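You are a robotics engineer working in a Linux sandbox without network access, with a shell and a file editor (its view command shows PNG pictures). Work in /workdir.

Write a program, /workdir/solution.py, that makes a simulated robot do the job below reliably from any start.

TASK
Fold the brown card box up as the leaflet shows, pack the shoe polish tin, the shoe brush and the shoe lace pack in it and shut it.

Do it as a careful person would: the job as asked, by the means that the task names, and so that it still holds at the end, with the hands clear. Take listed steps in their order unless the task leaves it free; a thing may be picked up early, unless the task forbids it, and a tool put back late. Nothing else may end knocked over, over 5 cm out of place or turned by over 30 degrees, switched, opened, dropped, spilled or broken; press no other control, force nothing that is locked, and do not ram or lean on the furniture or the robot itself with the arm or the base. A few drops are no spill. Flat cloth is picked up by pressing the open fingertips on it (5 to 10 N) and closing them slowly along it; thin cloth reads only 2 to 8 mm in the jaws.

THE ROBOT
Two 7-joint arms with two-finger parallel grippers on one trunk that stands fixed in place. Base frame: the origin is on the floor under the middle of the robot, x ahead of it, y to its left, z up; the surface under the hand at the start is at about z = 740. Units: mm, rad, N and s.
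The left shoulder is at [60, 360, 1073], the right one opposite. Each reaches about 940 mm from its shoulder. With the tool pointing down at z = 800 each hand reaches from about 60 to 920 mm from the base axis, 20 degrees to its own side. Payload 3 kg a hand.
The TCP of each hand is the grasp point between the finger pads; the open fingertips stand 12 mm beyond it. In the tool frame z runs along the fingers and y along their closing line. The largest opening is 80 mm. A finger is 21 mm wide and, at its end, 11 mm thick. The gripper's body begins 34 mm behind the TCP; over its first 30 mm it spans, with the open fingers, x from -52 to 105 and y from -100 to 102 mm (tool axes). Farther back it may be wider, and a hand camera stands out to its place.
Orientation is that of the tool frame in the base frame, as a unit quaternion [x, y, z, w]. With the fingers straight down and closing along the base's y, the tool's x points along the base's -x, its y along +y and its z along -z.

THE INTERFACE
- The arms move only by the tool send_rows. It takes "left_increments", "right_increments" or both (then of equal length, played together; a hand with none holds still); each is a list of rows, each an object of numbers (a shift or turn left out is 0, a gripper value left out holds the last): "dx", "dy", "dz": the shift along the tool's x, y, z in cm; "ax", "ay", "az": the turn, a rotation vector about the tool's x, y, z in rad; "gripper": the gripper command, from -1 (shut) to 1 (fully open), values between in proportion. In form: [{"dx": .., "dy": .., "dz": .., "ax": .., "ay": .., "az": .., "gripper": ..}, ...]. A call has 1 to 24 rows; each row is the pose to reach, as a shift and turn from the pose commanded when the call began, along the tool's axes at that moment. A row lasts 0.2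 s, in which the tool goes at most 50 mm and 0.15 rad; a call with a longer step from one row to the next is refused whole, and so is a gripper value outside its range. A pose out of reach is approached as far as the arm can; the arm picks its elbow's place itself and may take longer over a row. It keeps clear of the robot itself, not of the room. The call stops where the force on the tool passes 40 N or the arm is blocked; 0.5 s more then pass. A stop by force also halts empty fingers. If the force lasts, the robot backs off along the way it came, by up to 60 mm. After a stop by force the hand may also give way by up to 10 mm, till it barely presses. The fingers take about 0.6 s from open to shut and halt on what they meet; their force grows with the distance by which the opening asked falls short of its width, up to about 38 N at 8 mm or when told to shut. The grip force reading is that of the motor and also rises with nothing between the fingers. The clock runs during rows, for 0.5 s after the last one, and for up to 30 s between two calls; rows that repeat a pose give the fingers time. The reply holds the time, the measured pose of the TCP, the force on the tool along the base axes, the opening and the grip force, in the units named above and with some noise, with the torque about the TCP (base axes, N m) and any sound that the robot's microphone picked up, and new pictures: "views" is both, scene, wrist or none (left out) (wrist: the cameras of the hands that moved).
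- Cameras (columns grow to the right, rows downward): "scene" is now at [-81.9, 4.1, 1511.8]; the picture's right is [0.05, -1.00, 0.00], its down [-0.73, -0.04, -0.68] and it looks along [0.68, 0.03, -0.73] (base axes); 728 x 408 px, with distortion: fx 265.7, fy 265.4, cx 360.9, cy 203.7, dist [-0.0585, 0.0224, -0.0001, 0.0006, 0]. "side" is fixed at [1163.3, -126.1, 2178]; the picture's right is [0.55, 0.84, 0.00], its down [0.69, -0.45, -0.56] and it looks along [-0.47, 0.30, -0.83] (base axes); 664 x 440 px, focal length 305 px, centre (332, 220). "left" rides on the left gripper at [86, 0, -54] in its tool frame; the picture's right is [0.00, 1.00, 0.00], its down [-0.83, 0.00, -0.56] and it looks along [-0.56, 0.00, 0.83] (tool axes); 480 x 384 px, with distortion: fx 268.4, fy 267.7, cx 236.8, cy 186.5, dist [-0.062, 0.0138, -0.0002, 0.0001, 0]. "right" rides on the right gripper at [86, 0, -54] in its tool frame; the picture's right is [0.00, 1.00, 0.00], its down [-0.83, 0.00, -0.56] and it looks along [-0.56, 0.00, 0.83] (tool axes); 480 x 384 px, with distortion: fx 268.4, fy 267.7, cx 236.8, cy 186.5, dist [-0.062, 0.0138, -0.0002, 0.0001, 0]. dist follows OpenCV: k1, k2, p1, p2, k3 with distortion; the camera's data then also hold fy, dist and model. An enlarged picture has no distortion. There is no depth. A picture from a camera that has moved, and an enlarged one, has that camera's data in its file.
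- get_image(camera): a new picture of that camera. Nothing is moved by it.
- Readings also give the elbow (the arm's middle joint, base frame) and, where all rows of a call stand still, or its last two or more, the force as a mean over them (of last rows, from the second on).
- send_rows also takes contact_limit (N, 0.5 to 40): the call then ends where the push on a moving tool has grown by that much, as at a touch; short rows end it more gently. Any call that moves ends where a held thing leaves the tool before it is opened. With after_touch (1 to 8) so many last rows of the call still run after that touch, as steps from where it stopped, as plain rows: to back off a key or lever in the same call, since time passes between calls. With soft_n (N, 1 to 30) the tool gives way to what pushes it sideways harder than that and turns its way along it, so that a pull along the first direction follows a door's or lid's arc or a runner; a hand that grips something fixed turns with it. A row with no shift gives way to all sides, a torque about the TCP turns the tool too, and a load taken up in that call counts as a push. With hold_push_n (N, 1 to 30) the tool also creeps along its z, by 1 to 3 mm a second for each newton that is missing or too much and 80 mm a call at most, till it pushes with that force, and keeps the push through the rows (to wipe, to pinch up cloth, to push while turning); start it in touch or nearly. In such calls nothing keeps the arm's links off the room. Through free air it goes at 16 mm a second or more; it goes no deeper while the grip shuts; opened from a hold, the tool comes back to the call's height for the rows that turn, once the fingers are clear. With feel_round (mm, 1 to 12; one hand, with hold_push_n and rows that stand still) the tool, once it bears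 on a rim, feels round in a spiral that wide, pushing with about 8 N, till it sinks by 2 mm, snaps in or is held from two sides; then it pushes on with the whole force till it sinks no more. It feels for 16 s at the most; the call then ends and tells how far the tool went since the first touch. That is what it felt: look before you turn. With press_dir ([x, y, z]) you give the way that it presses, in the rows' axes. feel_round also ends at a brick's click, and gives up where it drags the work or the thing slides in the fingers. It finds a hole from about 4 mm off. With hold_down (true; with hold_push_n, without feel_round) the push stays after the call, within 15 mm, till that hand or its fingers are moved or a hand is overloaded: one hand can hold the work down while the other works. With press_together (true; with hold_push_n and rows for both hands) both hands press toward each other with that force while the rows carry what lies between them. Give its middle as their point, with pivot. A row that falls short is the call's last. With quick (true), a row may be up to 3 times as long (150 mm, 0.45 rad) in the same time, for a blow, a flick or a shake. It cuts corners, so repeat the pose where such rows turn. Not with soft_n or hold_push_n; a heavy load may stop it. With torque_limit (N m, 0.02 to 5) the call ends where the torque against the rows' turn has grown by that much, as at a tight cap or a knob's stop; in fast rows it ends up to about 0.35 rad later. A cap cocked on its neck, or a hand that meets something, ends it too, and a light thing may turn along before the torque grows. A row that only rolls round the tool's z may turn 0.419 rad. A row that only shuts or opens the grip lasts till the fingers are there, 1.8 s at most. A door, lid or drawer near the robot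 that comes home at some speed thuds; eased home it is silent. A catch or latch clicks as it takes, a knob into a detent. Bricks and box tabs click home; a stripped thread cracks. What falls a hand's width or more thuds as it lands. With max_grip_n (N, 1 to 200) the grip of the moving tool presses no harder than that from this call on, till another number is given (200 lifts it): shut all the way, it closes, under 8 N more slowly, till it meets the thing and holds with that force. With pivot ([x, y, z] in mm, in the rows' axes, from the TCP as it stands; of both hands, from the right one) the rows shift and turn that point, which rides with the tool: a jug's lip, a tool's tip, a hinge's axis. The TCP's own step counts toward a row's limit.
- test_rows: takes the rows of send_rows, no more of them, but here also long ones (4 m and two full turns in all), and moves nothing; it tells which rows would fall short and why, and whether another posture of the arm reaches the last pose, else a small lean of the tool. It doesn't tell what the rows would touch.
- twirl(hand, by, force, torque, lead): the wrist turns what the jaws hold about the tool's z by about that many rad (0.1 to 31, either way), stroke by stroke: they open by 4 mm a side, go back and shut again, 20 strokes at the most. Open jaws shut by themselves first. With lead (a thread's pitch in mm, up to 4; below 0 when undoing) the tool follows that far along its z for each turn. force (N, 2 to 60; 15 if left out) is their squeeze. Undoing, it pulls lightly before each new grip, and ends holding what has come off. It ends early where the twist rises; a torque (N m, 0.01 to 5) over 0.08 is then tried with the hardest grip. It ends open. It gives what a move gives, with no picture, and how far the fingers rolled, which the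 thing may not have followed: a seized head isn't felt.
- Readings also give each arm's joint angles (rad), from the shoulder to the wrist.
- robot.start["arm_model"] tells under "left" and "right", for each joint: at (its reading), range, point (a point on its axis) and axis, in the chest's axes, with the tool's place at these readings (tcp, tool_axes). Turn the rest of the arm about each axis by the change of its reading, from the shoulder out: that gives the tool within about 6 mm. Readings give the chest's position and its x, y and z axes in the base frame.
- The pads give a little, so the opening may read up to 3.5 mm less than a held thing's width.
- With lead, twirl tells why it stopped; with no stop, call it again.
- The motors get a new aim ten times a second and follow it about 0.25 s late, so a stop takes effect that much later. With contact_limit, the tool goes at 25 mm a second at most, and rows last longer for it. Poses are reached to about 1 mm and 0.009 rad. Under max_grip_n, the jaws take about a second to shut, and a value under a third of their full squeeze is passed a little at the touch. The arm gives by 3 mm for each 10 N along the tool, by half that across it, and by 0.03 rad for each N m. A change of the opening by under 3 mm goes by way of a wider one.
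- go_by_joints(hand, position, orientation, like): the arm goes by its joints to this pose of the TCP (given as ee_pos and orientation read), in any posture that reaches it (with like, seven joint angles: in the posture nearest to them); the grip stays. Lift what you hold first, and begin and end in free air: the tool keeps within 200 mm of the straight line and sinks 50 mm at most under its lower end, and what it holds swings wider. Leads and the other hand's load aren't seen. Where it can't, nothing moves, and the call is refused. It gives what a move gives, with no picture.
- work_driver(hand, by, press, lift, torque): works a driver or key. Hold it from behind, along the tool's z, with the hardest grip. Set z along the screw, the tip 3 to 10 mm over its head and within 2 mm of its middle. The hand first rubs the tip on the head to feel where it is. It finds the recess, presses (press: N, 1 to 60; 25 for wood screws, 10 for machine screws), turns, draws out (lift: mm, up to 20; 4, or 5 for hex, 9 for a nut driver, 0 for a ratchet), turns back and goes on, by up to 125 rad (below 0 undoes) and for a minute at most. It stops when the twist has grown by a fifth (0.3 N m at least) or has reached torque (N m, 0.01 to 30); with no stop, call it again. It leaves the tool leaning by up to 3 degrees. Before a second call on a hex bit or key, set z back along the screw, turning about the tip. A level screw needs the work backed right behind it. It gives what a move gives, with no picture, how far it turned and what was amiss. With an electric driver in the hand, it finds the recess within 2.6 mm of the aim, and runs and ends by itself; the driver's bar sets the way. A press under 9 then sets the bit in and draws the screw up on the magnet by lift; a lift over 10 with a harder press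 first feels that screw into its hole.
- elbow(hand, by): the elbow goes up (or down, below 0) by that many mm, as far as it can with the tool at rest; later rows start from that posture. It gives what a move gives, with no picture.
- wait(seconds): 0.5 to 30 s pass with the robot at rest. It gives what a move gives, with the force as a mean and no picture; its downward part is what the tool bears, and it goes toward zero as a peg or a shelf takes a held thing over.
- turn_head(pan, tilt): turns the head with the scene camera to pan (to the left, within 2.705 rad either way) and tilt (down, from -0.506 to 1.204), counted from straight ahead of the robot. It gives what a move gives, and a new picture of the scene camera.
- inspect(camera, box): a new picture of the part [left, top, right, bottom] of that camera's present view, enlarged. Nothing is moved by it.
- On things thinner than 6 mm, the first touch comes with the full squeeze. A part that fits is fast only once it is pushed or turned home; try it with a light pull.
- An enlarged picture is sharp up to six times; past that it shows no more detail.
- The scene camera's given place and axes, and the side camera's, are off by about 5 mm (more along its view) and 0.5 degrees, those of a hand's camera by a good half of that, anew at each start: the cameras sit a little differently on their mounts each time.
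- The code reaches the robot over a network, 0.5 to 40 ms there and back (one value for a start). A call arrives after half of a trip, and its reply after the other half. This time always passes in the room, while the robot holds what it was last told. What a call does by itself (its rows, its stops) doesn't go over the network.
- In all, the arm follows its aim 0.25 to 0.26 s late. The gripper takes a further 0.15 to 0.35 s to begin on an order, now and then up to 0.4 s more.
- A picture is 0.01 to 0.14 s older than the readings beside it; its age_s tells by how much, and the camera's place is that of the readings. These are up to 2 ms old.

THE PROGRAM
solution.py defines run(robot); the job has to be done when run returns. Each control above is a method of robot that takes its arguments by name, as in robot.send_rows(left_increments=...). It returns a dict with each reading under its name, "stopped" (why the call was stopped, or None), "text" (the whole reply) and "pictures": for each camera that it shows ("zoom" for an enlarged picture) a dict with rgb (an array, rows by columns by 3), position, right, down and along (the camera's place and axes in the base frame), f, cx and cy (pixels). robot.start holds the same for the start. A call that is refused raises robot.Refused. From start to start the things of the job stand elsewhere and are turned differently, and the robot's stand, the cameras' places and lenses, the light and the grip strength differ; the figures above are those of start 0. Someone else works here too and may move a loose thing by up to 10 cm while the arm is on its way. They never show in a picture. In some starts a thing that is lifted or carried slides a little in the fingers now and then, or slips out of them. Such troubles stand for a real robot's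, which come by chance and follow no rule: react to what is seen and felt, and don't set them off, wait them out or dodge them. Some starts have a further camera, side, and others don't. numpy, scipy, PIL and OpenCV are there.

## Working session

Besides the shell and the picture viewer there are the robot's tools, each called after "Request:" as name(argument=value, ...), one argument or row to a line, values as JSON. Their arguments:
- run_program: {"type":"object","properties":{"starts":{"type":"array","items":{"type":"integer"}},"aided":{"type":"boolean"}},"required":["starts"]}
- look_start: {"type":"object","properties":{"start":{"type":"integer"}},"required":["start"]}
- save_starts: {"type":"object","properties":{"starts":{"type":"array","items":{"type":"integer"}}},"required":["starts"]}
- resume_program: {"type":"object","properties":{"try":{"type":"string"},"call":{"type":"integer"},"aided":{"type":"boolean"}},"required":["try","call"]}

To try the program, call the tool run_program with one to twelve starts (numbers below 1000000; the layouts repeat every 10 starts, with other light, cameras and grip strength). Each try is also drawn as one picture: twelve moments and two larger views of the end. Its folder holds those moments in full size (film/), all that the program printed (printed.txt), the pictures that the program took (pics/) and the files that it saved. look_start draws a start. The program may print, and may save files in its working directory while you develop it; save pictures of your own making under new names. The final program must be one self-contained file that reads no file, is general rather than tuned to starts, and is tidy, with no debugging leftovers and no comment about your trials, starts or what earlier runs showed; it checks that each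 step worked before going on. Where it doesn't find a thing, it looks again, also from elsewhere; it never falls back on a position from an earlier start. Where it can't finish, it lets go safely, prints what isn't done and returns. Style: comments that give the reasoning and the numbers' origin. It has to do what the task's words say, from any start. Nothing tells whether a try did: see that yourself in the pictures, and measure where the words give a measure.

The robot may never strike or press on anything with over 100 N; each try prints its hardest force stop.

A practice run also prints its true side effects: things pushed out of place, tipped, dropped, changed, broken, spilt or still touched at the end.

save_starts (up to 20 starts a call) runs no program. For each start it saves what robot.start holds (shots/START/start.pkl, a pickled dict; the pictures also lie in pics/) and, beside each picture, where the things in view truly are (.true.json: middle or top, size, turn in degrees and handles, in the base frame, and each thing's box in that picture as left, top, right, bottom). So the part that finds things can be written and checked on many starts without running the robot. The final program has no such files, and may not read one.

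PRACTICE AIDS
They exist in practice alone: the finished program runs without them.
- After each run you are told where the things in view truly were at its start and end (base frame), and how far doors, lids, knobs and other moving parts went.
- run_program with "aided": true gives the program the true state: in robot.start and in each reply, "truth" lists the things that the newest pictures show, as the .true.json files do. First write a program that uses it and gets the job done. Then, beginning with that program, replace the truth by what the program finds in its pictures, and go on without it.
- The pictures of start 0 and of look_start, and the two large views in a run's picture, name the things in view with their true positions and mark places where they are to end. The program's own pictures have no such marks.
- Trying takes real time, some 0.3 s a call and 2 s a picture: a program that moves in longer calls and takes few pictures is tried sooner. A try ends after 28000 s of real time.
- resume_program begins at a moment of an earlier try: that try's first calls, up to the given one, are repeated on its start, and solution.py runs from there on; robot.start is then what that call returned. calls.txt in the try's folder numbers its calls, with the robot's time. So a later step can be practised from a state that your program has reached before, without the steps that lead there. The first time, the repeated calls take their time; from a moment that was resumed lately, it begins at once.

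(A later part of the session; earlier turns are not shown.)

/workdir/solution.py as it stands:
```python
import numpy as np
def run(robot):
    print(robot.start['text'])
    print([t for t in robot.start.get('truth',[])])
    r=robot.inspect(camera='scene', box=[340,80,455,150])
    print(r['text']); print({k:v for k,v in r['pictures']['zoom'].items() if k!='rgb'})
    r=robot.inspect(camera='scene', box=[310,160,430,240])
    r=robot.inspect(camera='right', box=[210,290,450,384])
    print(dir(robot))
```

View /tmp/m.png

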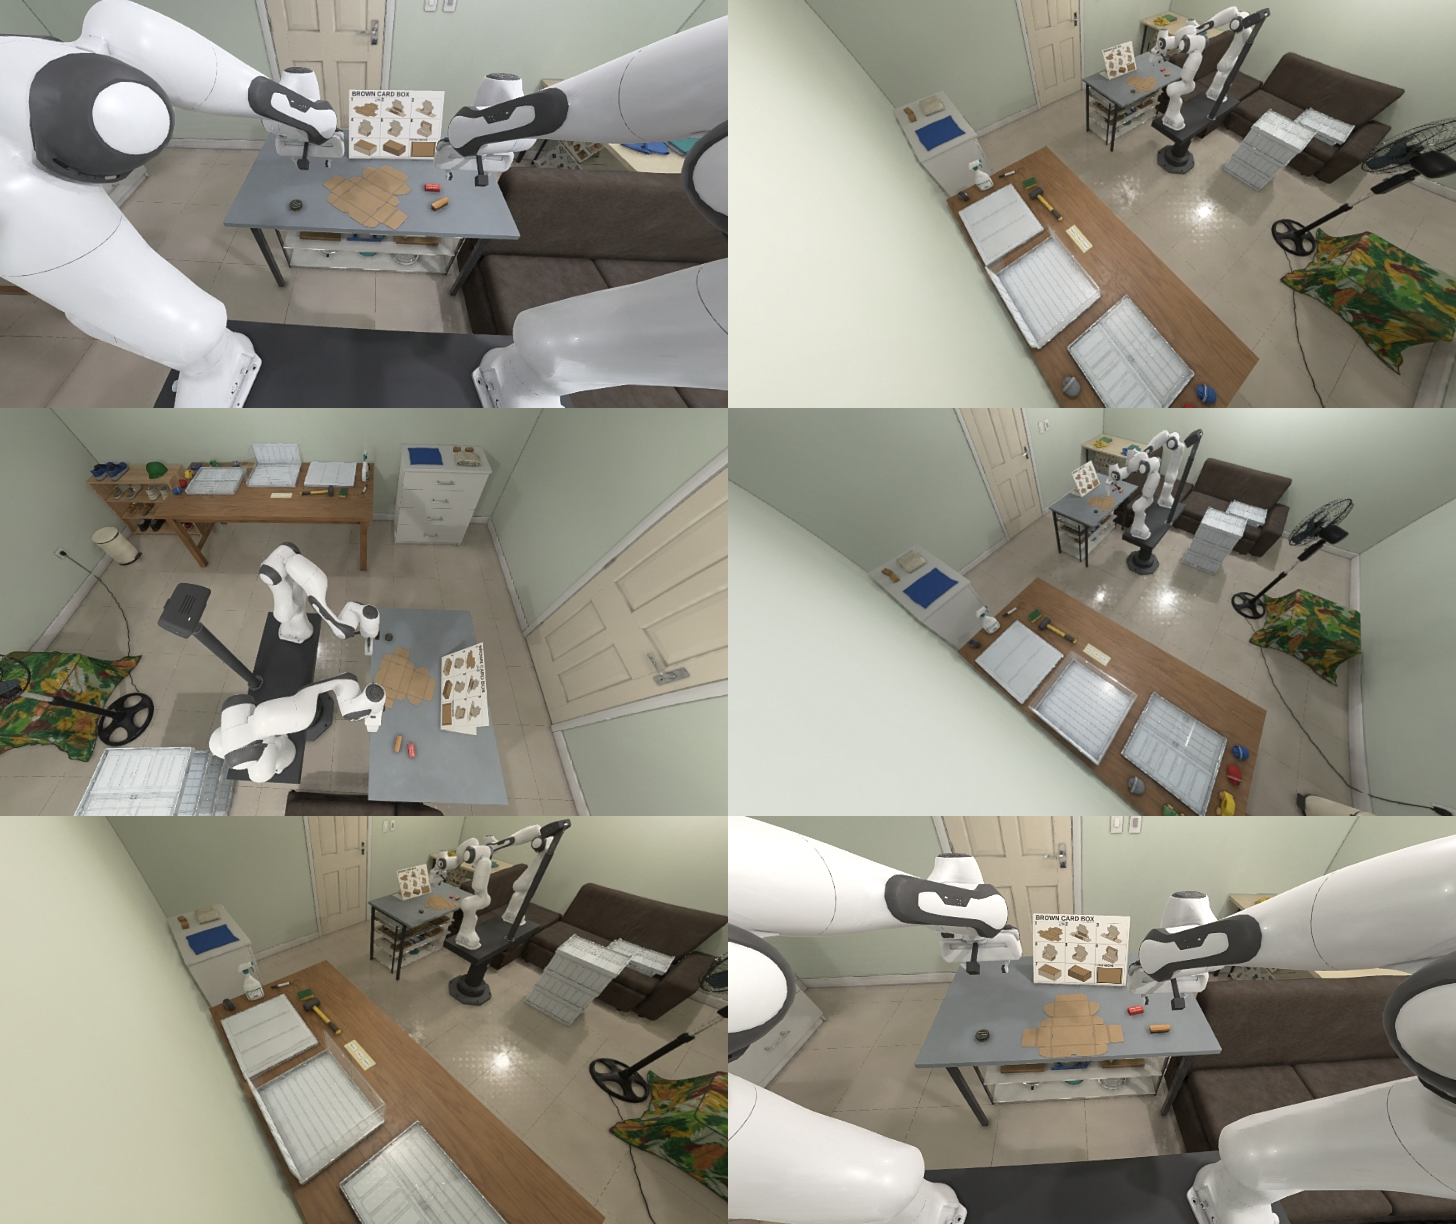

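```bash
cd /workdir; ls -R runs/002_start0 | head -40; cat runs/002_start0/calls.txt
```

```text
runs/002_start0:
calls.txt
film
film.png
pics
printed.txt
solution.py

runs/002_start0/film:
00_0s.png
01_0s.png
02_0s.png
03_0s.png
04_0s.png
05_0s.png
06_0s.png
07_0s.png
08_0s.png
09_0s.png
10_0s.png
11_0s.png

runs/002_start0/pics:
000_left.json
000_left.png
000_right.json
000_right.png
000_scene.json
000_scene.png
000_side.json
000_side.png
001_zoom.json
001_zoom.png
002_zoom.json
002_zoom.png
003_zoom.json
003_zoom.png
1 0.1 s inspect
2 0.1 s inspect
3 0.2 s inspect
```

View /workdir/runs/002_start0/pics/001_zoom.png

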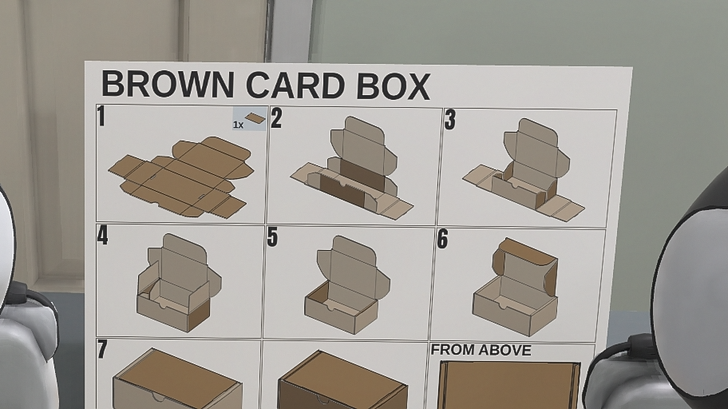

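View /workdir/runs/002_start0/pics/002_zoom.png

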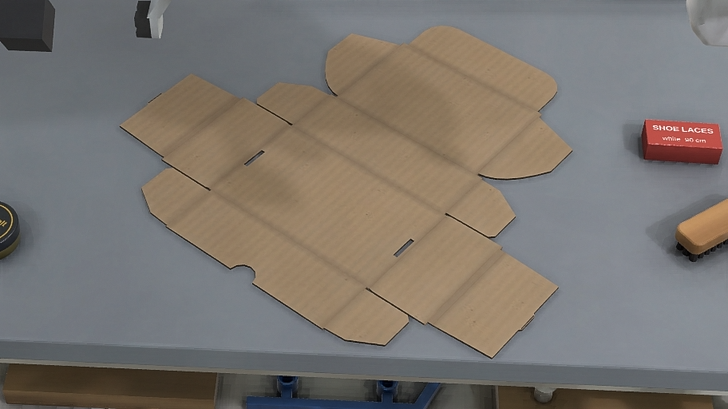

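View /workdir/runs/002_start0/film.png

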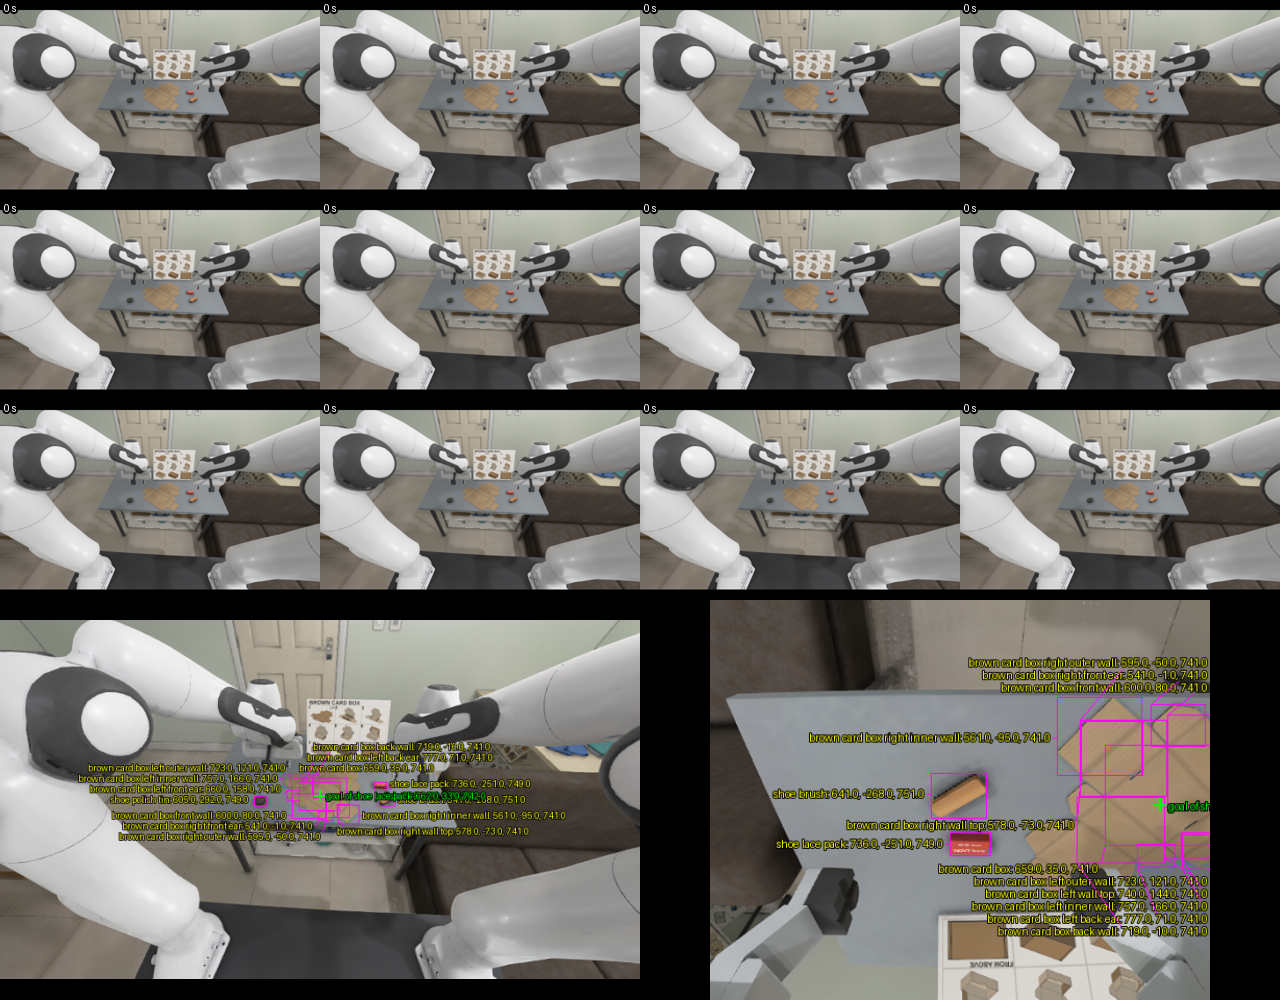

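```bash
mkdir -p /workdir/dev; cd /workdir; cat > dev/base.py <<'E'
import numpy as np, cv2, json, pickle
from scipy.spatial.transform import Rotation as Rot
np.set_printoptions(precision=1, suppress=True, linewidth=200)

def unit(v):
    v=np.asarray(v,float); return v/np.linalg.norm(v)
def frame(z, y):
    z=unit(z); y=np.asarray(y,float); y=unit(y-z*(y@z)); return np.column_stack([np.cross(y,z),y,z])
def rotv(v): return Rot.from_rotvec(np.asarray(v,float)).as_matrix()
DOWN=frame([0,0,-1],[0,1,0])

class Bot:
    def __init__(s, robot):
        s.r=robot; s.last=robot.start
        s.cmd={h:s.meas(h) for h in ('left','right')}
    def meas(s,h):
        return np.array(s.last[h+'_ee_pos'],float), Rot.from_quat(s.last[h+'_orientation']).as_matrix()
    def rows(s,h,poses):
        p0,R0=s.cmd[h]; out=[]
        for p,R,g in poses:
            d=R0.T@(p-p0)/10; a=Rot.from_matrix(R0.T@R).as_rotvec()
            row=dict(dx=d[0],dy=d[1],dz=d[2],ax=a[0],ay=a[1],az=a[2])
            if g is not None: row['gripper']=g/40-1
            out.append({k:float(v) for k,v in row.items()})
        return out
    def line(s,a,b,n):
        (p0,R0),(p1,R1)=a,b
        w=Rot.from_matrix(R0.T@R1).as_rotvec()
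        return [(p0+(p1-p0)*k/n,R0@rotv(w*k/n)) for k in range(1,n+1)]
    def play(s,paths,**kw):
        n=max(len(p) for p in paths.values())
        paths={h:list(p)+[p[-1]]*(n-len(p)) for h,p in paths.items()}
        for i in range(0,n,24):
            args={h+'_increments':s.rows(h,p[i:i+24]) for h,p in paths.items()}
            k=dict(kw)
            if i+24<n: k.pop('views',None)
            s.last=s.r.send_rows(**args,**k)
            if s.last['stopped']:
                for h in paths: s.cmd[h]=s.meas(h)
                break
            for h,p in paths.items(): s.cmd[h]=p[i:i+24][-1][:2]
        return s.last
    def go(s,step=35,turn=0.13,views=None,**kw):
        t={h:kw.pop(h) for h in ('left','right') if h in kw}
        n=1
        for h,(p,R,*g) in t.items():
            p0,R0=s.cmd[h]
            n=max(n,int(np.ceil(np.linalg.norm(np.array(p)-p0)/step)),int(np.ceil(Rot.from_matrix(R0.T@R).magnitude()/turn)))
        paths={h:[(a,b,g[0] if g else None) for a,b in s.line(s.cmd[h],(np.array(p,float),R),n)] for h,(p,R,*g) in t.items()}
        if views: kw['views']=views
        return s.play(paths,**kw)
E
cat > dev/e1.py <<'E'
def run(robot):
    b=Bot(robot)
    robot.inspect(camera='scene', box=[345,105,450,165])
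    # leaflet from near
    R=rotv([0,-0.45,0])@DOWN
    r=b.go(left=([600,300,1050],DOWN),right=([700,-60,1000],R),views='wrist')
    print(r['text'])
    for bx in ([0,0,480,384],):
        robot.inspect(camera='right',box=bx)
    # blank from above: camera looks straight down
    R=rotv([0,0.596,0])@DOWN
    r=b.go(right=([740,0,980],R),views='wrist')
    print(r['text'])
    for x in (0,160,320):
        for y in (0,128,256):
            robot.inspect(camera='right',box=[x,y,x+160,y+128])
E
cat dev/base.py dev/e1.py > solution.py
```

```text
(no output)
```

Request:
run_program(
  starts=[9],
)

```text
start 9: the program ran to its end; ended at 5 s after 13 calls; force stops 0; side effects: none; picture: runs/003_start9/film.png
truly, at the start (base frame, mm): brown card box middle [613.0, -2.0, 741.0], turned -90.0 degrees; shoe polish tin middle [624.0, 334.0, 749.0], turned -86.0 degrees; brown card box inside top [617.0, -2.0, 742.0], turned -90.0 degrees; shoe brush middle [615.0, -334.0, 751.0], turned -88.0 degrees; shoe lace pack middle [728.0, -262.0, 749.0], turned -78.0 degrees; brown card box right front ear middle [541.0, -101.0, 741.0], turned to -0.0 degrees (shut 90.0, open 0.0); brown card box right inner wall middle [614.0, -165.0, 741.0], turned to -0.0 degrees (shut 90.0, open 0.0); brown card box right wall top middle [614.0, -137.0, 741.0], turned to -0.0 degrees (shut 90.0, open 0.0); brown card box left inner wall middle [613.0, 161.0, 741.0], turned to -0.0 degrees (shut 90.0, open 0.0); brown card box right outer wall middle [613.0, -109.0, 741.0], turned to -0.0 degrees (shut 90.0, open 0.0); brown card box left wall top middle [613.0, 134.0, 741.0], turned to -0.0 degrees (shut 90.0, open 0.0); brown card box left outer wall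 middle [613.0, 105.0, 741.0], turned to -0.0 degrees (shut 90.0, open 0.0); brown card box left front ear middle [540.0, 97.0, 741.0], turned to -0.0 degrees (shut 90.0, open 0.0); brown card box left back ear middle [686.0, 98.0, 741.0], turned to 0.0 degrees (shut 90.0, open 0.0); brown card box front wall middle [539.0, -2.0, 741.0], turned to 0.0 degrees (shut 90.0, open 0.0); brown card box right back ear middle [686.0, -101.0, 741.0], turned to 0.0 degrees (shut 90.0, open 0.0)
truly, at the end (base frame, mm): brown card box middle [613.0, -2.0, 741.0], turned -90.0 degrees; shoe polish tin middle [624.0, 334.0, 749.0], turned -86.0 degrees; brown card box inside top [617.0, -2.0, 742.0], turned -90.0 degrees; shoe brush middle [615.0, -334.0, 751.0], turned -88.0 degrees; shoe lace pack middle [728.0, -262.0, 749.0], turned -78.0 degrees; brown card box lid middle [761.0, -1.0, 741.0], turned to -0.0 degrees (shut 90.0, open 0.0); brown card box back wall middle [688.0, -2.0, 741.0], turned to -0.0 degrees (shut 90.0, open 0.0); brown card box right lid wing middle [763.0, -93.0, 741.0], turned to 0.0 degrees (shut 90.0, open 0.0); brown card box right back ear middle [686.0, -101.0, 741.0], turned to 0.0 degrees (shut 90.0, open 0.0); brown card box tuck flap middle [831.0, -1.0, 741.0], turned to -0.0 degrees (shut 90.0, open 0.0); brown card box left lid wing middle [762.0, 90.0, 741.0], turned to 0.0 degrees (shut 90.0, open 0.0); brown card box left back ear middle [686.0, 98.0, 741.0], turned to 0.0 degrees (shut 90.0, open 0.0); brown card box right outer wall middle [613.0, -109.0, 741.0], turned to -0.0 degrees (shut 90.0, open 0.0); brown card box right wall top middle [614.0, -137.0, 741.0], turned to -0.0 degrees (shut 90.0, open 0.0); brown card box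 left outer wall middle [613.0, 105.0, 741.0], turned to -0.0 degrees (shut 90.0, open 0.0); brown card box right inner wall middle [614.0, -165.0, 741.0], turned to -0.0 degrees (shut 90.0, open 0.0)
truly, parts that move: brown card box right front ear turns from 90 (shut) to 0 (open) degrees: -0 at the start, -0 to -0 on the way, -0 at the end; brown card box right inner wall turns from 90 (shut) to 0 (open) degrees: -0 at the start, -0 to -0 on the way, -0 at the end; brown card box right wall top turns from 90 (shut) to 0 (open) degrees: -0 at the start, -0 to -0 on the way, -0 at the end; brown card box left inner wall turns from 90 (shut) to 0 (open) degrees: -0 at the start, -0 to -0 on the way, -0 at the end; brown card box right outer wall turns from 90 (shut) to 0 (open) degrees: -0 at the start, -0 to -0 on the way, -0 at the end; brown card box left wall top turns from 90 (shut) to 0 (open) degrees: -0 at the start, -0 to -0 on the way, -0 at the end; brown card box left outer wall turns from 90 (shut) to 0 (open) degrees: -0 at the start, -0 to -0 on the way, -0 at the end; brown card box left front ear turns from 90 (shut) to 0 (open) degrees: -0 at the start, -0 to -0 on the way, -0 at the end
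time_s: 2.8
left_ee_pos: [599.7, 300.2, 1050.2]
left_orientation: [0.0, 1.0, 0.0, 0.0]
left_contact_force: [0.4, 0.2, -1.0]
left_torque: [-0.01, -0.03, 0.02]
left_finger_gap: 80.1
left_finger_force: 0.0
left_joint angles: [0.061, 0.007, 0.049, 2.115, 0.0, 1.019, 0.112]
left_elbow: [143.5, 352.6, 1387.7]
right_ee_pos: [700.3, -59.9, 1000.5]
right_orientation: [0.001, 0.975, 0.0, 0.222]
right_contact_force: [-0.3, 0.9, 0.1]
right_torque: [-0.01, 0.01, 0.0]
right_finger_gap: 80.0
right_finger_force: 0.1
right_joint angles: [0.291, 0.396, 0.176, 1.847, -0.506, 0.548, 0.829]
right_elbow: [244.3, -290.5, 1330.9]
left joints allow a turn about the tool's z of: [3.665, -1.92]
right joints allow a turn about the tool's z of: [2.094, -4.712]
chest position: [0.1, 0.0, 1073.0]
chest axes: [[1.0, 0.0001, -0.0001], [-0.0001, 1.0, 0.0], [0.0001, 0.0, 1.0]]
head pan, tilt: [-0.065, 0.782]
time_s: 5.0
left_ee_pos: [599.6, 300.3, 1050.4]
left_orientation: [0.0, 1.0, 0.0, 0.0]
left_contact_force: [-0.6, -0.1, 1.1]
left_torque: [-0.03, 0.03, 0.0]
left_finger_gap: 80.1
left_finger_force: 0.1
left_joint angles: [0.061, 0.007, 0.049, 2.115, 0.0, 1.019, 0.112]
left_elbow: [143.5, 352.6, 1387.7]
right_ee_pos: [724.7, -21.4, 986.0]
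right_orientation: [0.001, 0.992, -0.001, -0.123]
right_contact_force: [-0.9, 0.0, 0.1]
right_torque: [0.01, 0.0, -0.01]
right_finger_gap: 80.0
right_finger_force: 0.1
right_joint angles: [0.34, 1.08, 0.295, 0.581, -0.141, 1.719, 0.508]
right_elbow: [351.3, -233.0, 1152.7]
right hand out of reach, approached as far as the arm can: row 7 (row 7: the arm is stretched; short by 10.0 mm and 0.122 rad)
right joints allow a turn about the tool's z of: [1.571, -4.189]
chest position: [0.0, 0.0, 1073.0]
chest axes: [[1.0, 0.0, 0.0], [0.0, 1.0, 0.0], [0.0, 0.0, 1.0]]
head pan, tilt: [-0.065, 0.782]
```

```bash
cd /workdir; ls runs/003_start9/pics; cat > dev/mont.py <<'E'
import sys,glob
from PIL import Image, ImageDraw
def mont(files,cols,out,scale=1.0):
    ims=[Image.open(f).convert('RGB') for f in files]
    ims=[i.resize((int(i.width*scale),int(i.height*scale)),Image.LANCZOS) for i in ims]
    w=max(i.width for i in ims);h=max(i.height for i in ims)
    rows=(len(ims)+cols-1)//cols
    W=Image.new('RGB',(w*cols,h*rows))
    for k,i in enumerate(ims):
        ImageDraw.Draw(i).text((3,3),files[k].split('/')[-1],fill=(255,255,0))
        W.paste(i,((k%cols)*w,(k//cols)*h))
    W.save(out)
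if __name__=='__main__':
    mont(sys.argv[3:],int(sys.argv[1]),'/tmp/m.png',float(sys.argv[2]))
E
cd runs/003_start9/pics; python3 /workdir/dev/mont.py 2 1 001_zoom.png 002_right.png 002_left.png 004_right.png
```

```text
000_left.json
000_left.png
000_right.json
000_right.png
000_scene.json
000_scene.png
000_side.json
000_side.png
001_zoom.json
001_zoom.png
002_left.json
002_left.png
002_right.json
002_right.png
003_zoom.json
003_zoom.png
004_right.json
004_right.png
005_zoom.json
005_zoom.png
007_zoom.json
007_zoom.png
008_zoom.json
008_zoom.png
009_zoom.json
009_zoom.png
010_zoom.json
010_zoom.png
011_zoom.json
011_zoom.png
012_zoom.json
012_zoom.png
013_zoom.json
013_zoom.png
014_zoom.json
014_zoom.png
```

View /tmp/m.png

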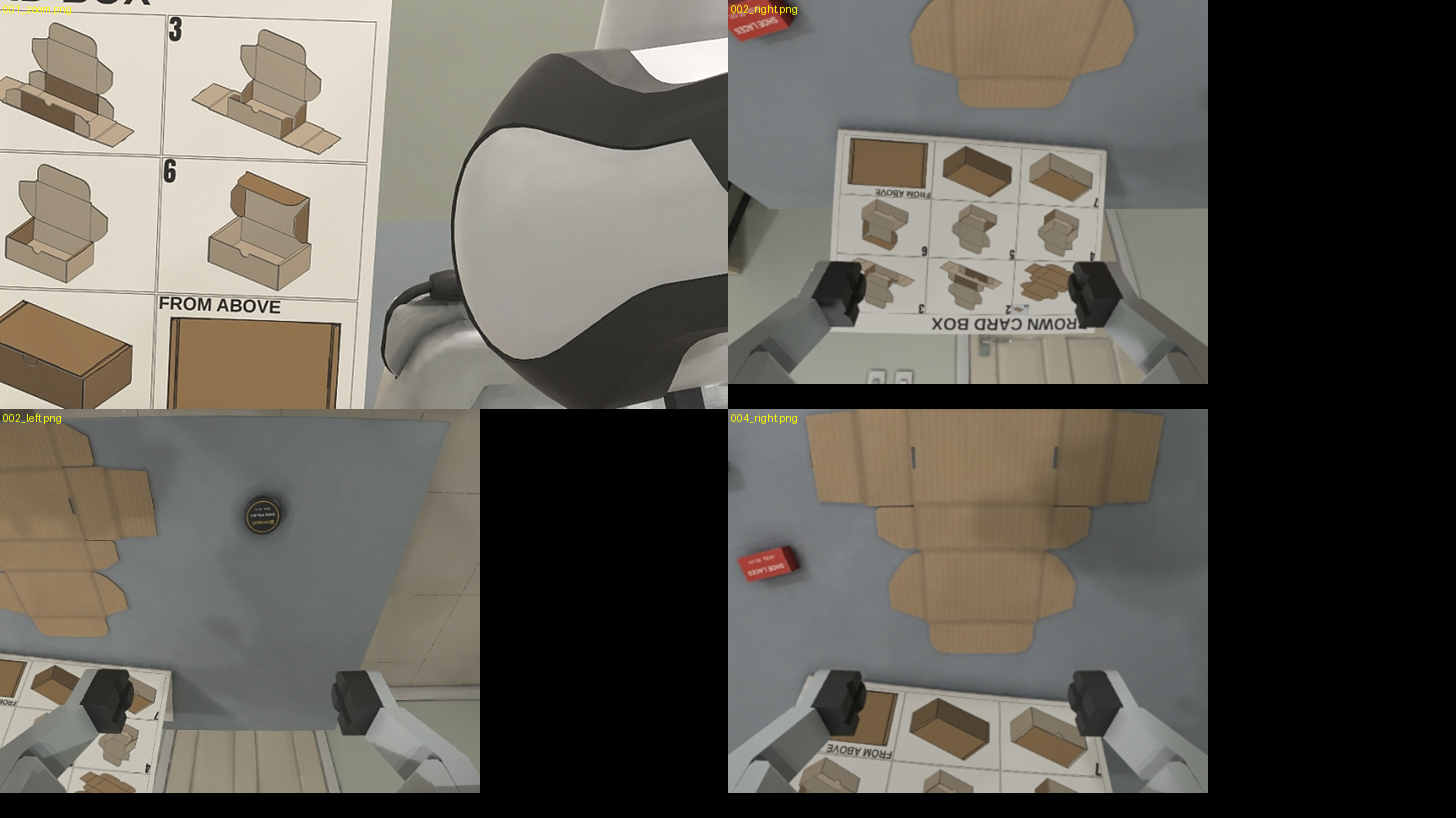

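```bash
cd /workdir; cat > dev/e1.py <<'E'
def run(robot):
    b=Bot(robot)
    R=rotv([0,0.45,0])@DOWN
    r=b.go(left=([560,330,1050],DOWN),right=([600,0,950],R),views='wrist')
    print(r['text'])
    for x in (0,160,320):
        for y in (0,128,256):
            robot.inspect(camera='right',box=[x,y,x+160,y+128])
    r=b.go(right=([670,0,930],rotv([0,0.3,0])@DOWN),views='wrist')
    print(r['text'])
    for x in (80,240):
        for y in (0,128):
            robot.inspect(camera='right',box=[x,y,x+160,y+128])
    # look at the left hand from the right
    # camera looks along +y horizontally
    z=rotv([-0.596,0,0])@np.array([0,1.,0]); 
    Rr=frame(z,[1,0,0])
    print(Rr, Rr@np.array([-0.56,0,0.83]))
    Rr=frame(z,[-1,0,0]) if abs((Rr@np.array([-0.56,0,0.83]))[2])>0.1 else Rr
    print(Rr, Rr@np.array([-0.56,0,0.83]))
    r=b.go(right=([560,-80,950],Rr),left=([560,200,1030,][0:3],DOWN))
    print(r['text'])
    r=b.go(left=([560,150,1000],DOWN,0),views='wrist')
    robot.get_image(camera='right')
    robot.inspect(camera='right',box=[150,100,330,244])
    r=b.go(left=([560,150,1000],rotv([0,0,1.5708])@DOWN,0),views='both')
    robot.get_image(camera='right')
    robot.inspect(camera='right',box=[150,100,330,244])
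    r=b.go(left=([560,150,1000],rotv([0,0,1.5708])@DOWN,80),views='both')
    robot.get_image(camera='right')
    robot.inspect(camera='right',box=[150,100,330,244])
    print(r['text'])
E
cat dev/base.py dev/e1.py > solution.py
```

```text
(no output)
```

Request:
run_program(
  starts=[9],
  aided=true,
)

```text
start 9: the program ran to its end; ended at 16 s after 25 calls; force stops 0; side effects: none; picture: runs/004_start9/film.png
truly, at the start (base frame, mm): brown card box middle [613.0, -2.0, 741.0], turned -90.0 degrees; shoe polish tin middle [624.0, 334.0, 749.0], turned -86.0 degrees; brown card box inside top [617.0, -2.0, 742.0], turned -90.0 degrees; shoe brush middle [615.0, -334.0, 751.0], turned -88.0 degrees; shoe lace pack middle [728.0, -262.0, 749.0], turned -78.0 degrees; brown card box right front ear middle [541.0, -101.0, 741.0], turned to -0.0 degrees (shut 90.0, open 0.0); brown card box right inner wall middle [614.0, -165.0, 741.0], turned to -0.0 degrees (shut 90.0, open 0.0); brown card box right wall top middle [614.0, -137.0, 741.0], turned to -0.0 degrees (shut 90.0, open 0.0); brown card box left inner wall middle [613.0, 161.0, 741.0], turned to -0.0 degrees (shut 90.0, open 0.0); brown card box right outer wall middle [613.0, -109.0, 741.0], turned to -0.0 degrees (shut 90.0, open 0.0); brown card box left wall top middle [613.0, 134.0, 741.0], turned to -0.0 degrees (shut 90.0, open 0.0); brown card box left outer wall middle [613.0, 105.0, 741.0], turned to -0.0 degrees (shut 90.0, open 0.0); brown card box left front ear middle [540.0, 97.0, 741.0], turned to -0.0 degrees (shut 90.0, open 0.0); brown card box left back ear middle [686.0, 98.0, 741.0], turned to 0.0 degrees (shut 90.0, open 0.0); brown card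 box front wall middle [539.0, -2.0, 741.0], turned to 0.0 degrees (shut 90.0, open 0.0); brown card box right back ear middle [686.0, -101.0, 741.0], turned to 0.0 degrees (shut 90.0, open 0.0)
truly, at the end (base frame, mm): brown card box middle [613.0, -2.0, 741.0], turned -90.0 degrees; shoe polish tin middle [624.0, 334.0, 749.0], turned -86.0 degrees; brown card box inside top [617.0, -2.0, 742.0], turned -90.0 degrees; shoe brush middle [615.0, -334.0, 751.0], turned -88.0 degrees; shoe lace pack middle [728.0, -262.0, 749.0], turned -78.0 degrees; brown card box right front ear middle [541.0, -101.0, 741.0], turned to -0.0 degrees (shut 90.0, open 0.0); brown card box right outer wall middle [613.0, -109.0, 741.0], turned to -0.0 degrees (shut 90.0, open 0.0); brown card box right wall top middle [614.0, -137.0, 741.0], turned to -0.0 degrees (shut 90.0, open 0.0); brown card box front wall middle [539.0, -2.0, 741.0], turned to 0.0 degrees (shut 90.0, open 0.0); brown card box right inner wall middle [614.0, -165.0, 741.0], turned to -0.0 degrees (shut 90.0, open 0.0); brown card box right back ear middle [686.0, -101.0, 741.0], turned to 0.0 degrees (shut 90.0, open 0.0); brown card box back wall middle [688.0, -2.0, 741.0], turned to -0.0 degrees (shut 90.0, open 0.0); brown card box left inner wall middle [613.0, 161.0, 741.0], turned to -0.0 degrees (shut 90.0, open 0.0); brown card box left wall top middle [613.0, 134.0, 741.0], turned to -0.0 degrees (shut 90.0, open 0.0); brown card box left front ear middle [540.0, 97.0, 741.0], turned to -0.0 degrees (shut 90.0, open 0.0); brown card box left outer wall middle [613.0, 105.0, 741.0], turned to -0.0 degrees (shut 90.0, open 0.0)
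truly, parts that move: brown card box right front ear turns from 90 (shut) to 0 (open) degrees: -0 at the start, -0 to -0 on the way, -0 at the end; brown card box right inner wall turns from 90 (shut) to 0 (open) degrees: -0 at the start, -0 to -0 on the way, -0 at the end; brown card box right wall top turns from 90 (shut) to 0 (open) degrees: -0 at the start, -0 to -0 on the way, -0 at the end; brown card box left inner wall turns from 90 (shut) to 0 (open) degrees: -0 at the start, -0 to -0 on the way, -0 at the end; brown card box right outer wall turns from 90 (shut) to 0 (open) degrees: -0 at the start, -0 to -0 on the way, -0 at the end; brown card box left wall top turns from 90 (shut) to 0 (open) degrees: -0 at the start, -0 to -0 on the way, -0 at the end; brown card box left outer wall turns from 90 (shut) to 0 (open) degrees: -0 at the start, -0 to -0 on the way, -0 at the end; brown card box left front ear turns from 90 (shut) to 0 (open) degrees: -0 at the start, -0 to -0 on the way, -0 at the end
117, 0.017, 2.262, 0.002, 0.997, 0.059]
left_elbow: [104.5, 358.6, 1395.7]
right_ee_pos: [669.6, -0.6, 929.8]
right_orientation: [0.001, 0.989, -0.001, -0.148]
right_contact_force: [-0.9, 0.1, 0.2]
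right_torque: [0.01, 0.0, -0.01]
right_finger_gap: 80.0
right_finger_force: 0.1
right_joint angles: [0.356, 0.848, 0.223, 1.133, -0.021, 1.433, 0.534]
right_elbow: [327.3, -243.0, 1222.7]
right joints allow a turn about the tool's z of: [1.745, -4.538]
chest position: [0.0, 0.0, 1073.0]
chest axes: [[1.0, 0.0, 0.0], [0.0, 1.0, 0.0], [0.0, 0.0, 1.0]]
head pan, tilt: [-0.065, 0.782]
[[-0.   1.   0. ]
 [ 0.6  0.   0.8]
 [ 0.8  0.  -0.6]] [ 0.   0.4 -0.9]
[[-0.  -1.   0. ]
 [-0.6  0.   0.8]
 [-0.8  0.  -0.6]] [ 0.  1. -0.]
time_s: 10.0
left_ee_pos: [560.2, 200.0, 1030.2]
left_orientation: [0.0, 1.0, 0.0, 0.0]
left_contact_force: [-0.7, 0.2, 0.3]
left_torque: [-0.02, 0.03, 0.0]
left_finger_gap: 80.1
left_finger_force: 0.1
left_joint angles: [0.157, -0.021, 0.152, 2.206, 0.003, 0.958, 0.307]
left_elbow: [132.2, 336.3, 1392.6]
right_ee_pos: [560.2, -80.0, 950.3]
right_orientation: [-0.625, 0.625, 0.33, 0.331]
right_contact_force: [-0.3, -0.5, 0.2]
right_torque: [-0.01, -0.01, 0.01]
right_finger_gap: 80.0
right_finger_force: 0.1
right_joint angles: [-0.911, 0.709, 1.318, 2.314, 0.67, 0.414, -1.936]
right_elbow: [259.8, -487.8, 1297.4]
left joints allow a turn about the tool's z of: [3.84, -1.745]
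right joints allow a turn about the tool's z of: [4.189, -2.967]
chest position: [0.0, 0.0, 1073.0]
chest axes: [[1.0, 0.0, 0.0], [0.0, 1.0, 0.0], [0.0, 0.0, 1.0]]
head pan, tilt: [-0.065, 0.782]
time_s: 16.3
left_ee_pos: [560.2, 149.6, 1000.0]
left_orientation: [0.708, -0.706, -0.001, 0.001]
left_contact_force: [0.0, 0.1, -0.6]
left_mean force: [-0.05, -0.17, -0.15]
left_torque: [-0.02, 0.01, 0.0]
left_finger_gap: 80.1
left_finger_force: 0.0
left_joint angles: [0.253, 0.068, 0.147, 2.18, -0.012, 0.895, 1.981]
left_elbow: [156.9, 323.9, 1383.8]
right_ee_pos: [560.5, -79.5, 950.2]
right_orientation: [-0.625, 0.625, 0.33, 0.331]
right_contact_force: [0.6, -0.1, 0.9]
right_mean force: [-0.19, -0.03, -0.21]
right_torque: [0.01, -0.04, -0.01]
right_finger_gap: 80.0
right_finger_force: 0.1
right_joint angles: [-0.908, 0.71, 1.316, 2.313, 0.67, 0.414, -1.934]
right_elbow: [259.8, -487.8, 1297.4]
left joints allow a turn about the tool's z of: [5.585, 0.0]
chest position: [0.0, 0.0, 1073.0]
chest axes: [[1.0, 0.0, 0.0], [0.0, 1.0, 0.0], [0.0, 0.0, 1.0]]
head pan, tilt: [-0.065, 0.782]
```

```bash
cd /workdir; ls runs/004_start9/pics | grep png | tr '\n' ' '; cat > dev/vt.py <<'E'
import numpy as np, cv2, json
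def load(f):
    c=json.load(open(f[:-4]+'.json')); c['rgb']=cv2.imread(f)[:,:,::-1].copy(); return c
def project(c,P):
    d=np.asarray(P,float)-np.array(c['position'])
    z=d@np.array(c['along']); x=d@np.array(c['right'])/z; y=d@np.array(c['down'])/z
    if 'dist' in c:
        k1,k2,p1,p2,k3=c['dist']; r2=x*x+y*y; k=1+k1*r2+k2*r2*r2+k3*r2**3
        x,y=x*k+2*p1*x*y+p2*(r2+2*x*x), y*k+p1*(r2+2*y*y)+2*p2*x*y
    u=np.stack([c['f']*x+c['cx'],c.get('fy',c['f'])*y+c['cy']],-1)
    u[z<=0]=-1e4
    return u
def ortho(cs,x0,x1,y0,y1,z,s):
    xs=np.arange(x1,x0,-1/s); ys=np.arange(y1,y0,-1/s)
    X,Y=np.meshgrid(xs,ys,indexing='ij'); P=np.stack([X,Y,np.full_like(X,z)],-1)
    out=np.zeros(X.shape+(3,),np.uint8)
    for c in cs:
        u=project(c,P).astype(np.float32); h,w=c['rgb'].shape[:2]
        ok=(u[...,0]>=0)&(u[...,0]<=w-1)&(u[...,1]>=0)&(u[...,1]<=h-1)
        im=cv2.remap(c['rgb'],u[...,0],u[...,1],cv2.INTER_LINEAR)
        out[ok]=im[ok]
    return out
E
cat > /tmp/o.py <<'E'
import sys; sys.path.insert(0,'/workdir/dev')
from vt import *
import glob
fs=sorted(glob.glob('runs/004_start9/pics/0[01]*_zoom.png'))[:9]
cs=[load(f) for f in fs]
s=3.5
o=ortho(cs,490,870,-205,200,742,s)
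for x in range(500,870,20):
    r=int((870-x)*s); cv2.line(o,(0,r),(15,r),(255,255,0)); cv2.putText(o,str(x),(16,r+4),0,0.4,(255,255,0))
for y in range(-200,200,20):
    c=int((200-y)*s); cv2.line(o,(c,0),(c,15),(255,255,0)); cv2.putText(o,str(y),(c-10,26),0,0.4,(255,255,0))
cv2.imwrite('/tmp/m.png',o[:,:,::-1])
E
python3 /tmp/o.py
```

```text
000_left.png 000_right.png 000_scene.png 000_side.png 001_left.png 001_right.png 002_zoom.png 003_zoom.png 004_zoom.png 005_zoom.png 006_zoom.png 007_zoom.png 008_zoom.png 009_zoom.png 010_zoom.png 011_right.png 013_zoom.png 014_zoom.png 015_zoom.png 016_zoom.png 018_left.png 020_right.png 021_zoom.png 022_left.png 022_scene.png 023_right.png 024_zoom.png 025_left.png 025_scene.png 026_right.png 027_zoom.png 
```

View /tmp/m.png

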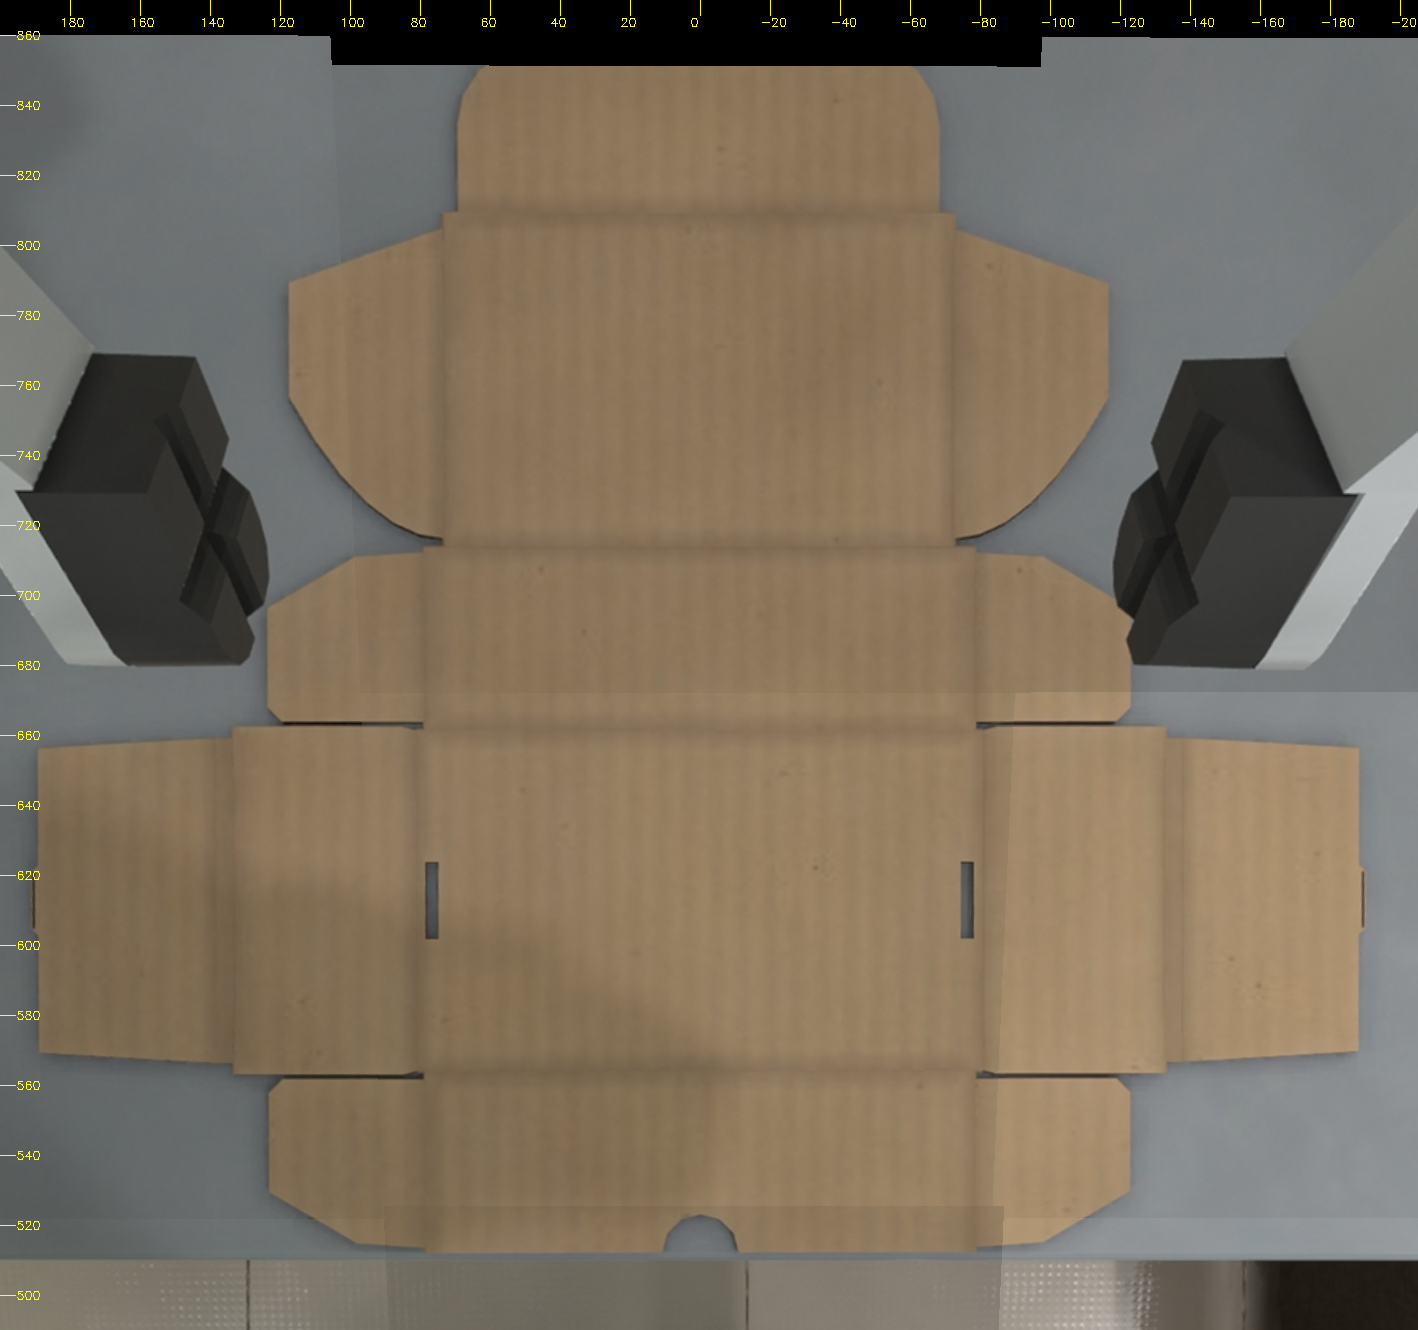

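```bash
cd /workdir/runs/004_start9/pics; python3 /workdir/dev/mont.py 3 1 020_right.png 023_right.png 026_right.png 021_zoom.png 024_zoom.png 027_zoom.png
```

```text
(no output)
```

View /tmp/m.png

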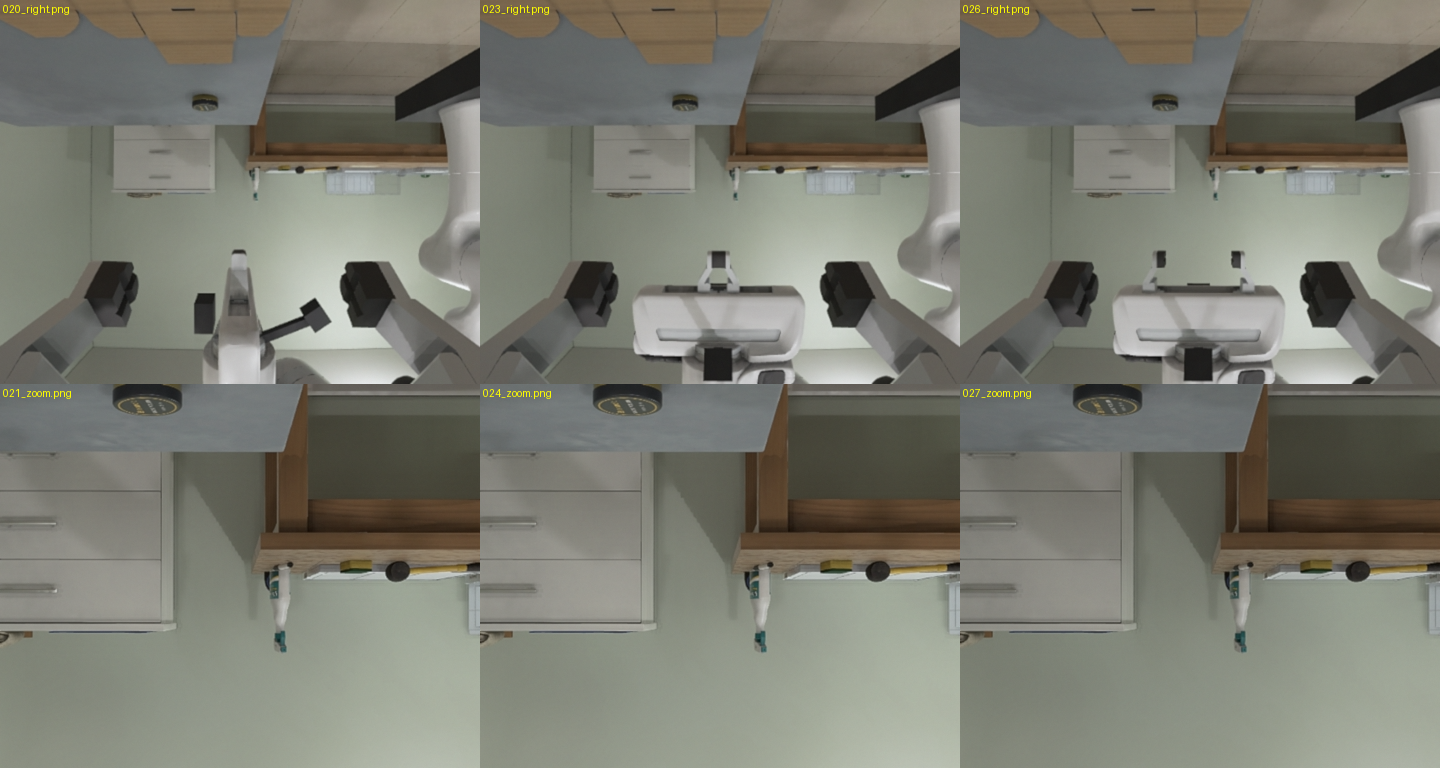

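```bash
cd /workdir; cat > dev/e1.py <<'E'
def run(robot):
    b=Bot(robot)
    z=rotv([-0.596,0,0])@np.array([0,1.,0]); 
    Rr=frame(z,[-1,0,0])
    r=b.go(right=([560,-200,930],Rr),left=([560,250,1030],DOWN))
    for R,g in ((DOWN,0),(rotv([0,0,1.5708])@DOWN,0),(rotv([0,0,1.5708])@DOWN,80)):
        r=b.go(left=([560,150,880],R,g))
        r=b.go(left=([560,150,880],R,g))
        robot.inspect(camera='right',box=[137,150,337,310])
        robot.inspect(camera='right',box=[197,165,277,229])
        print(r['left_ee_pos'],r['left_orientation'],r['left_finger_gap'])
    r=b.go(left=([800,230,800],DOWN,0))
    r=b.go(left=([800,230,760],DOWN,0))
    r=b.go(left=([800,230,745],DOWN,0),step=1,contact_limit=3)
    print(r['text'])
    r=robot.wait(seconds=1); print(r['text'])
    r=b.go(left=(b.cmd['left'][0]+[0,0,-3],DOWN,0))
    print(r['left_ee_pos'],r['left_contact_force'])
    r=b.go(left=(b.cmd['left'][0]+[5,0,0],DOWN,0))
    print(r['left_ee_pos'],r['left_contact_force'])
    r=b.go(left=(b.cmd['left'][0]+[5,0,0],DOWN,0))
    print(r['left_ee_pos'],r['left_contact_force'])
    r=b.go(left=([800,230,800],DOWN,0))
E
cat dev/base.py dev/e1.py > solution.py
```

```text
(no output)
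```

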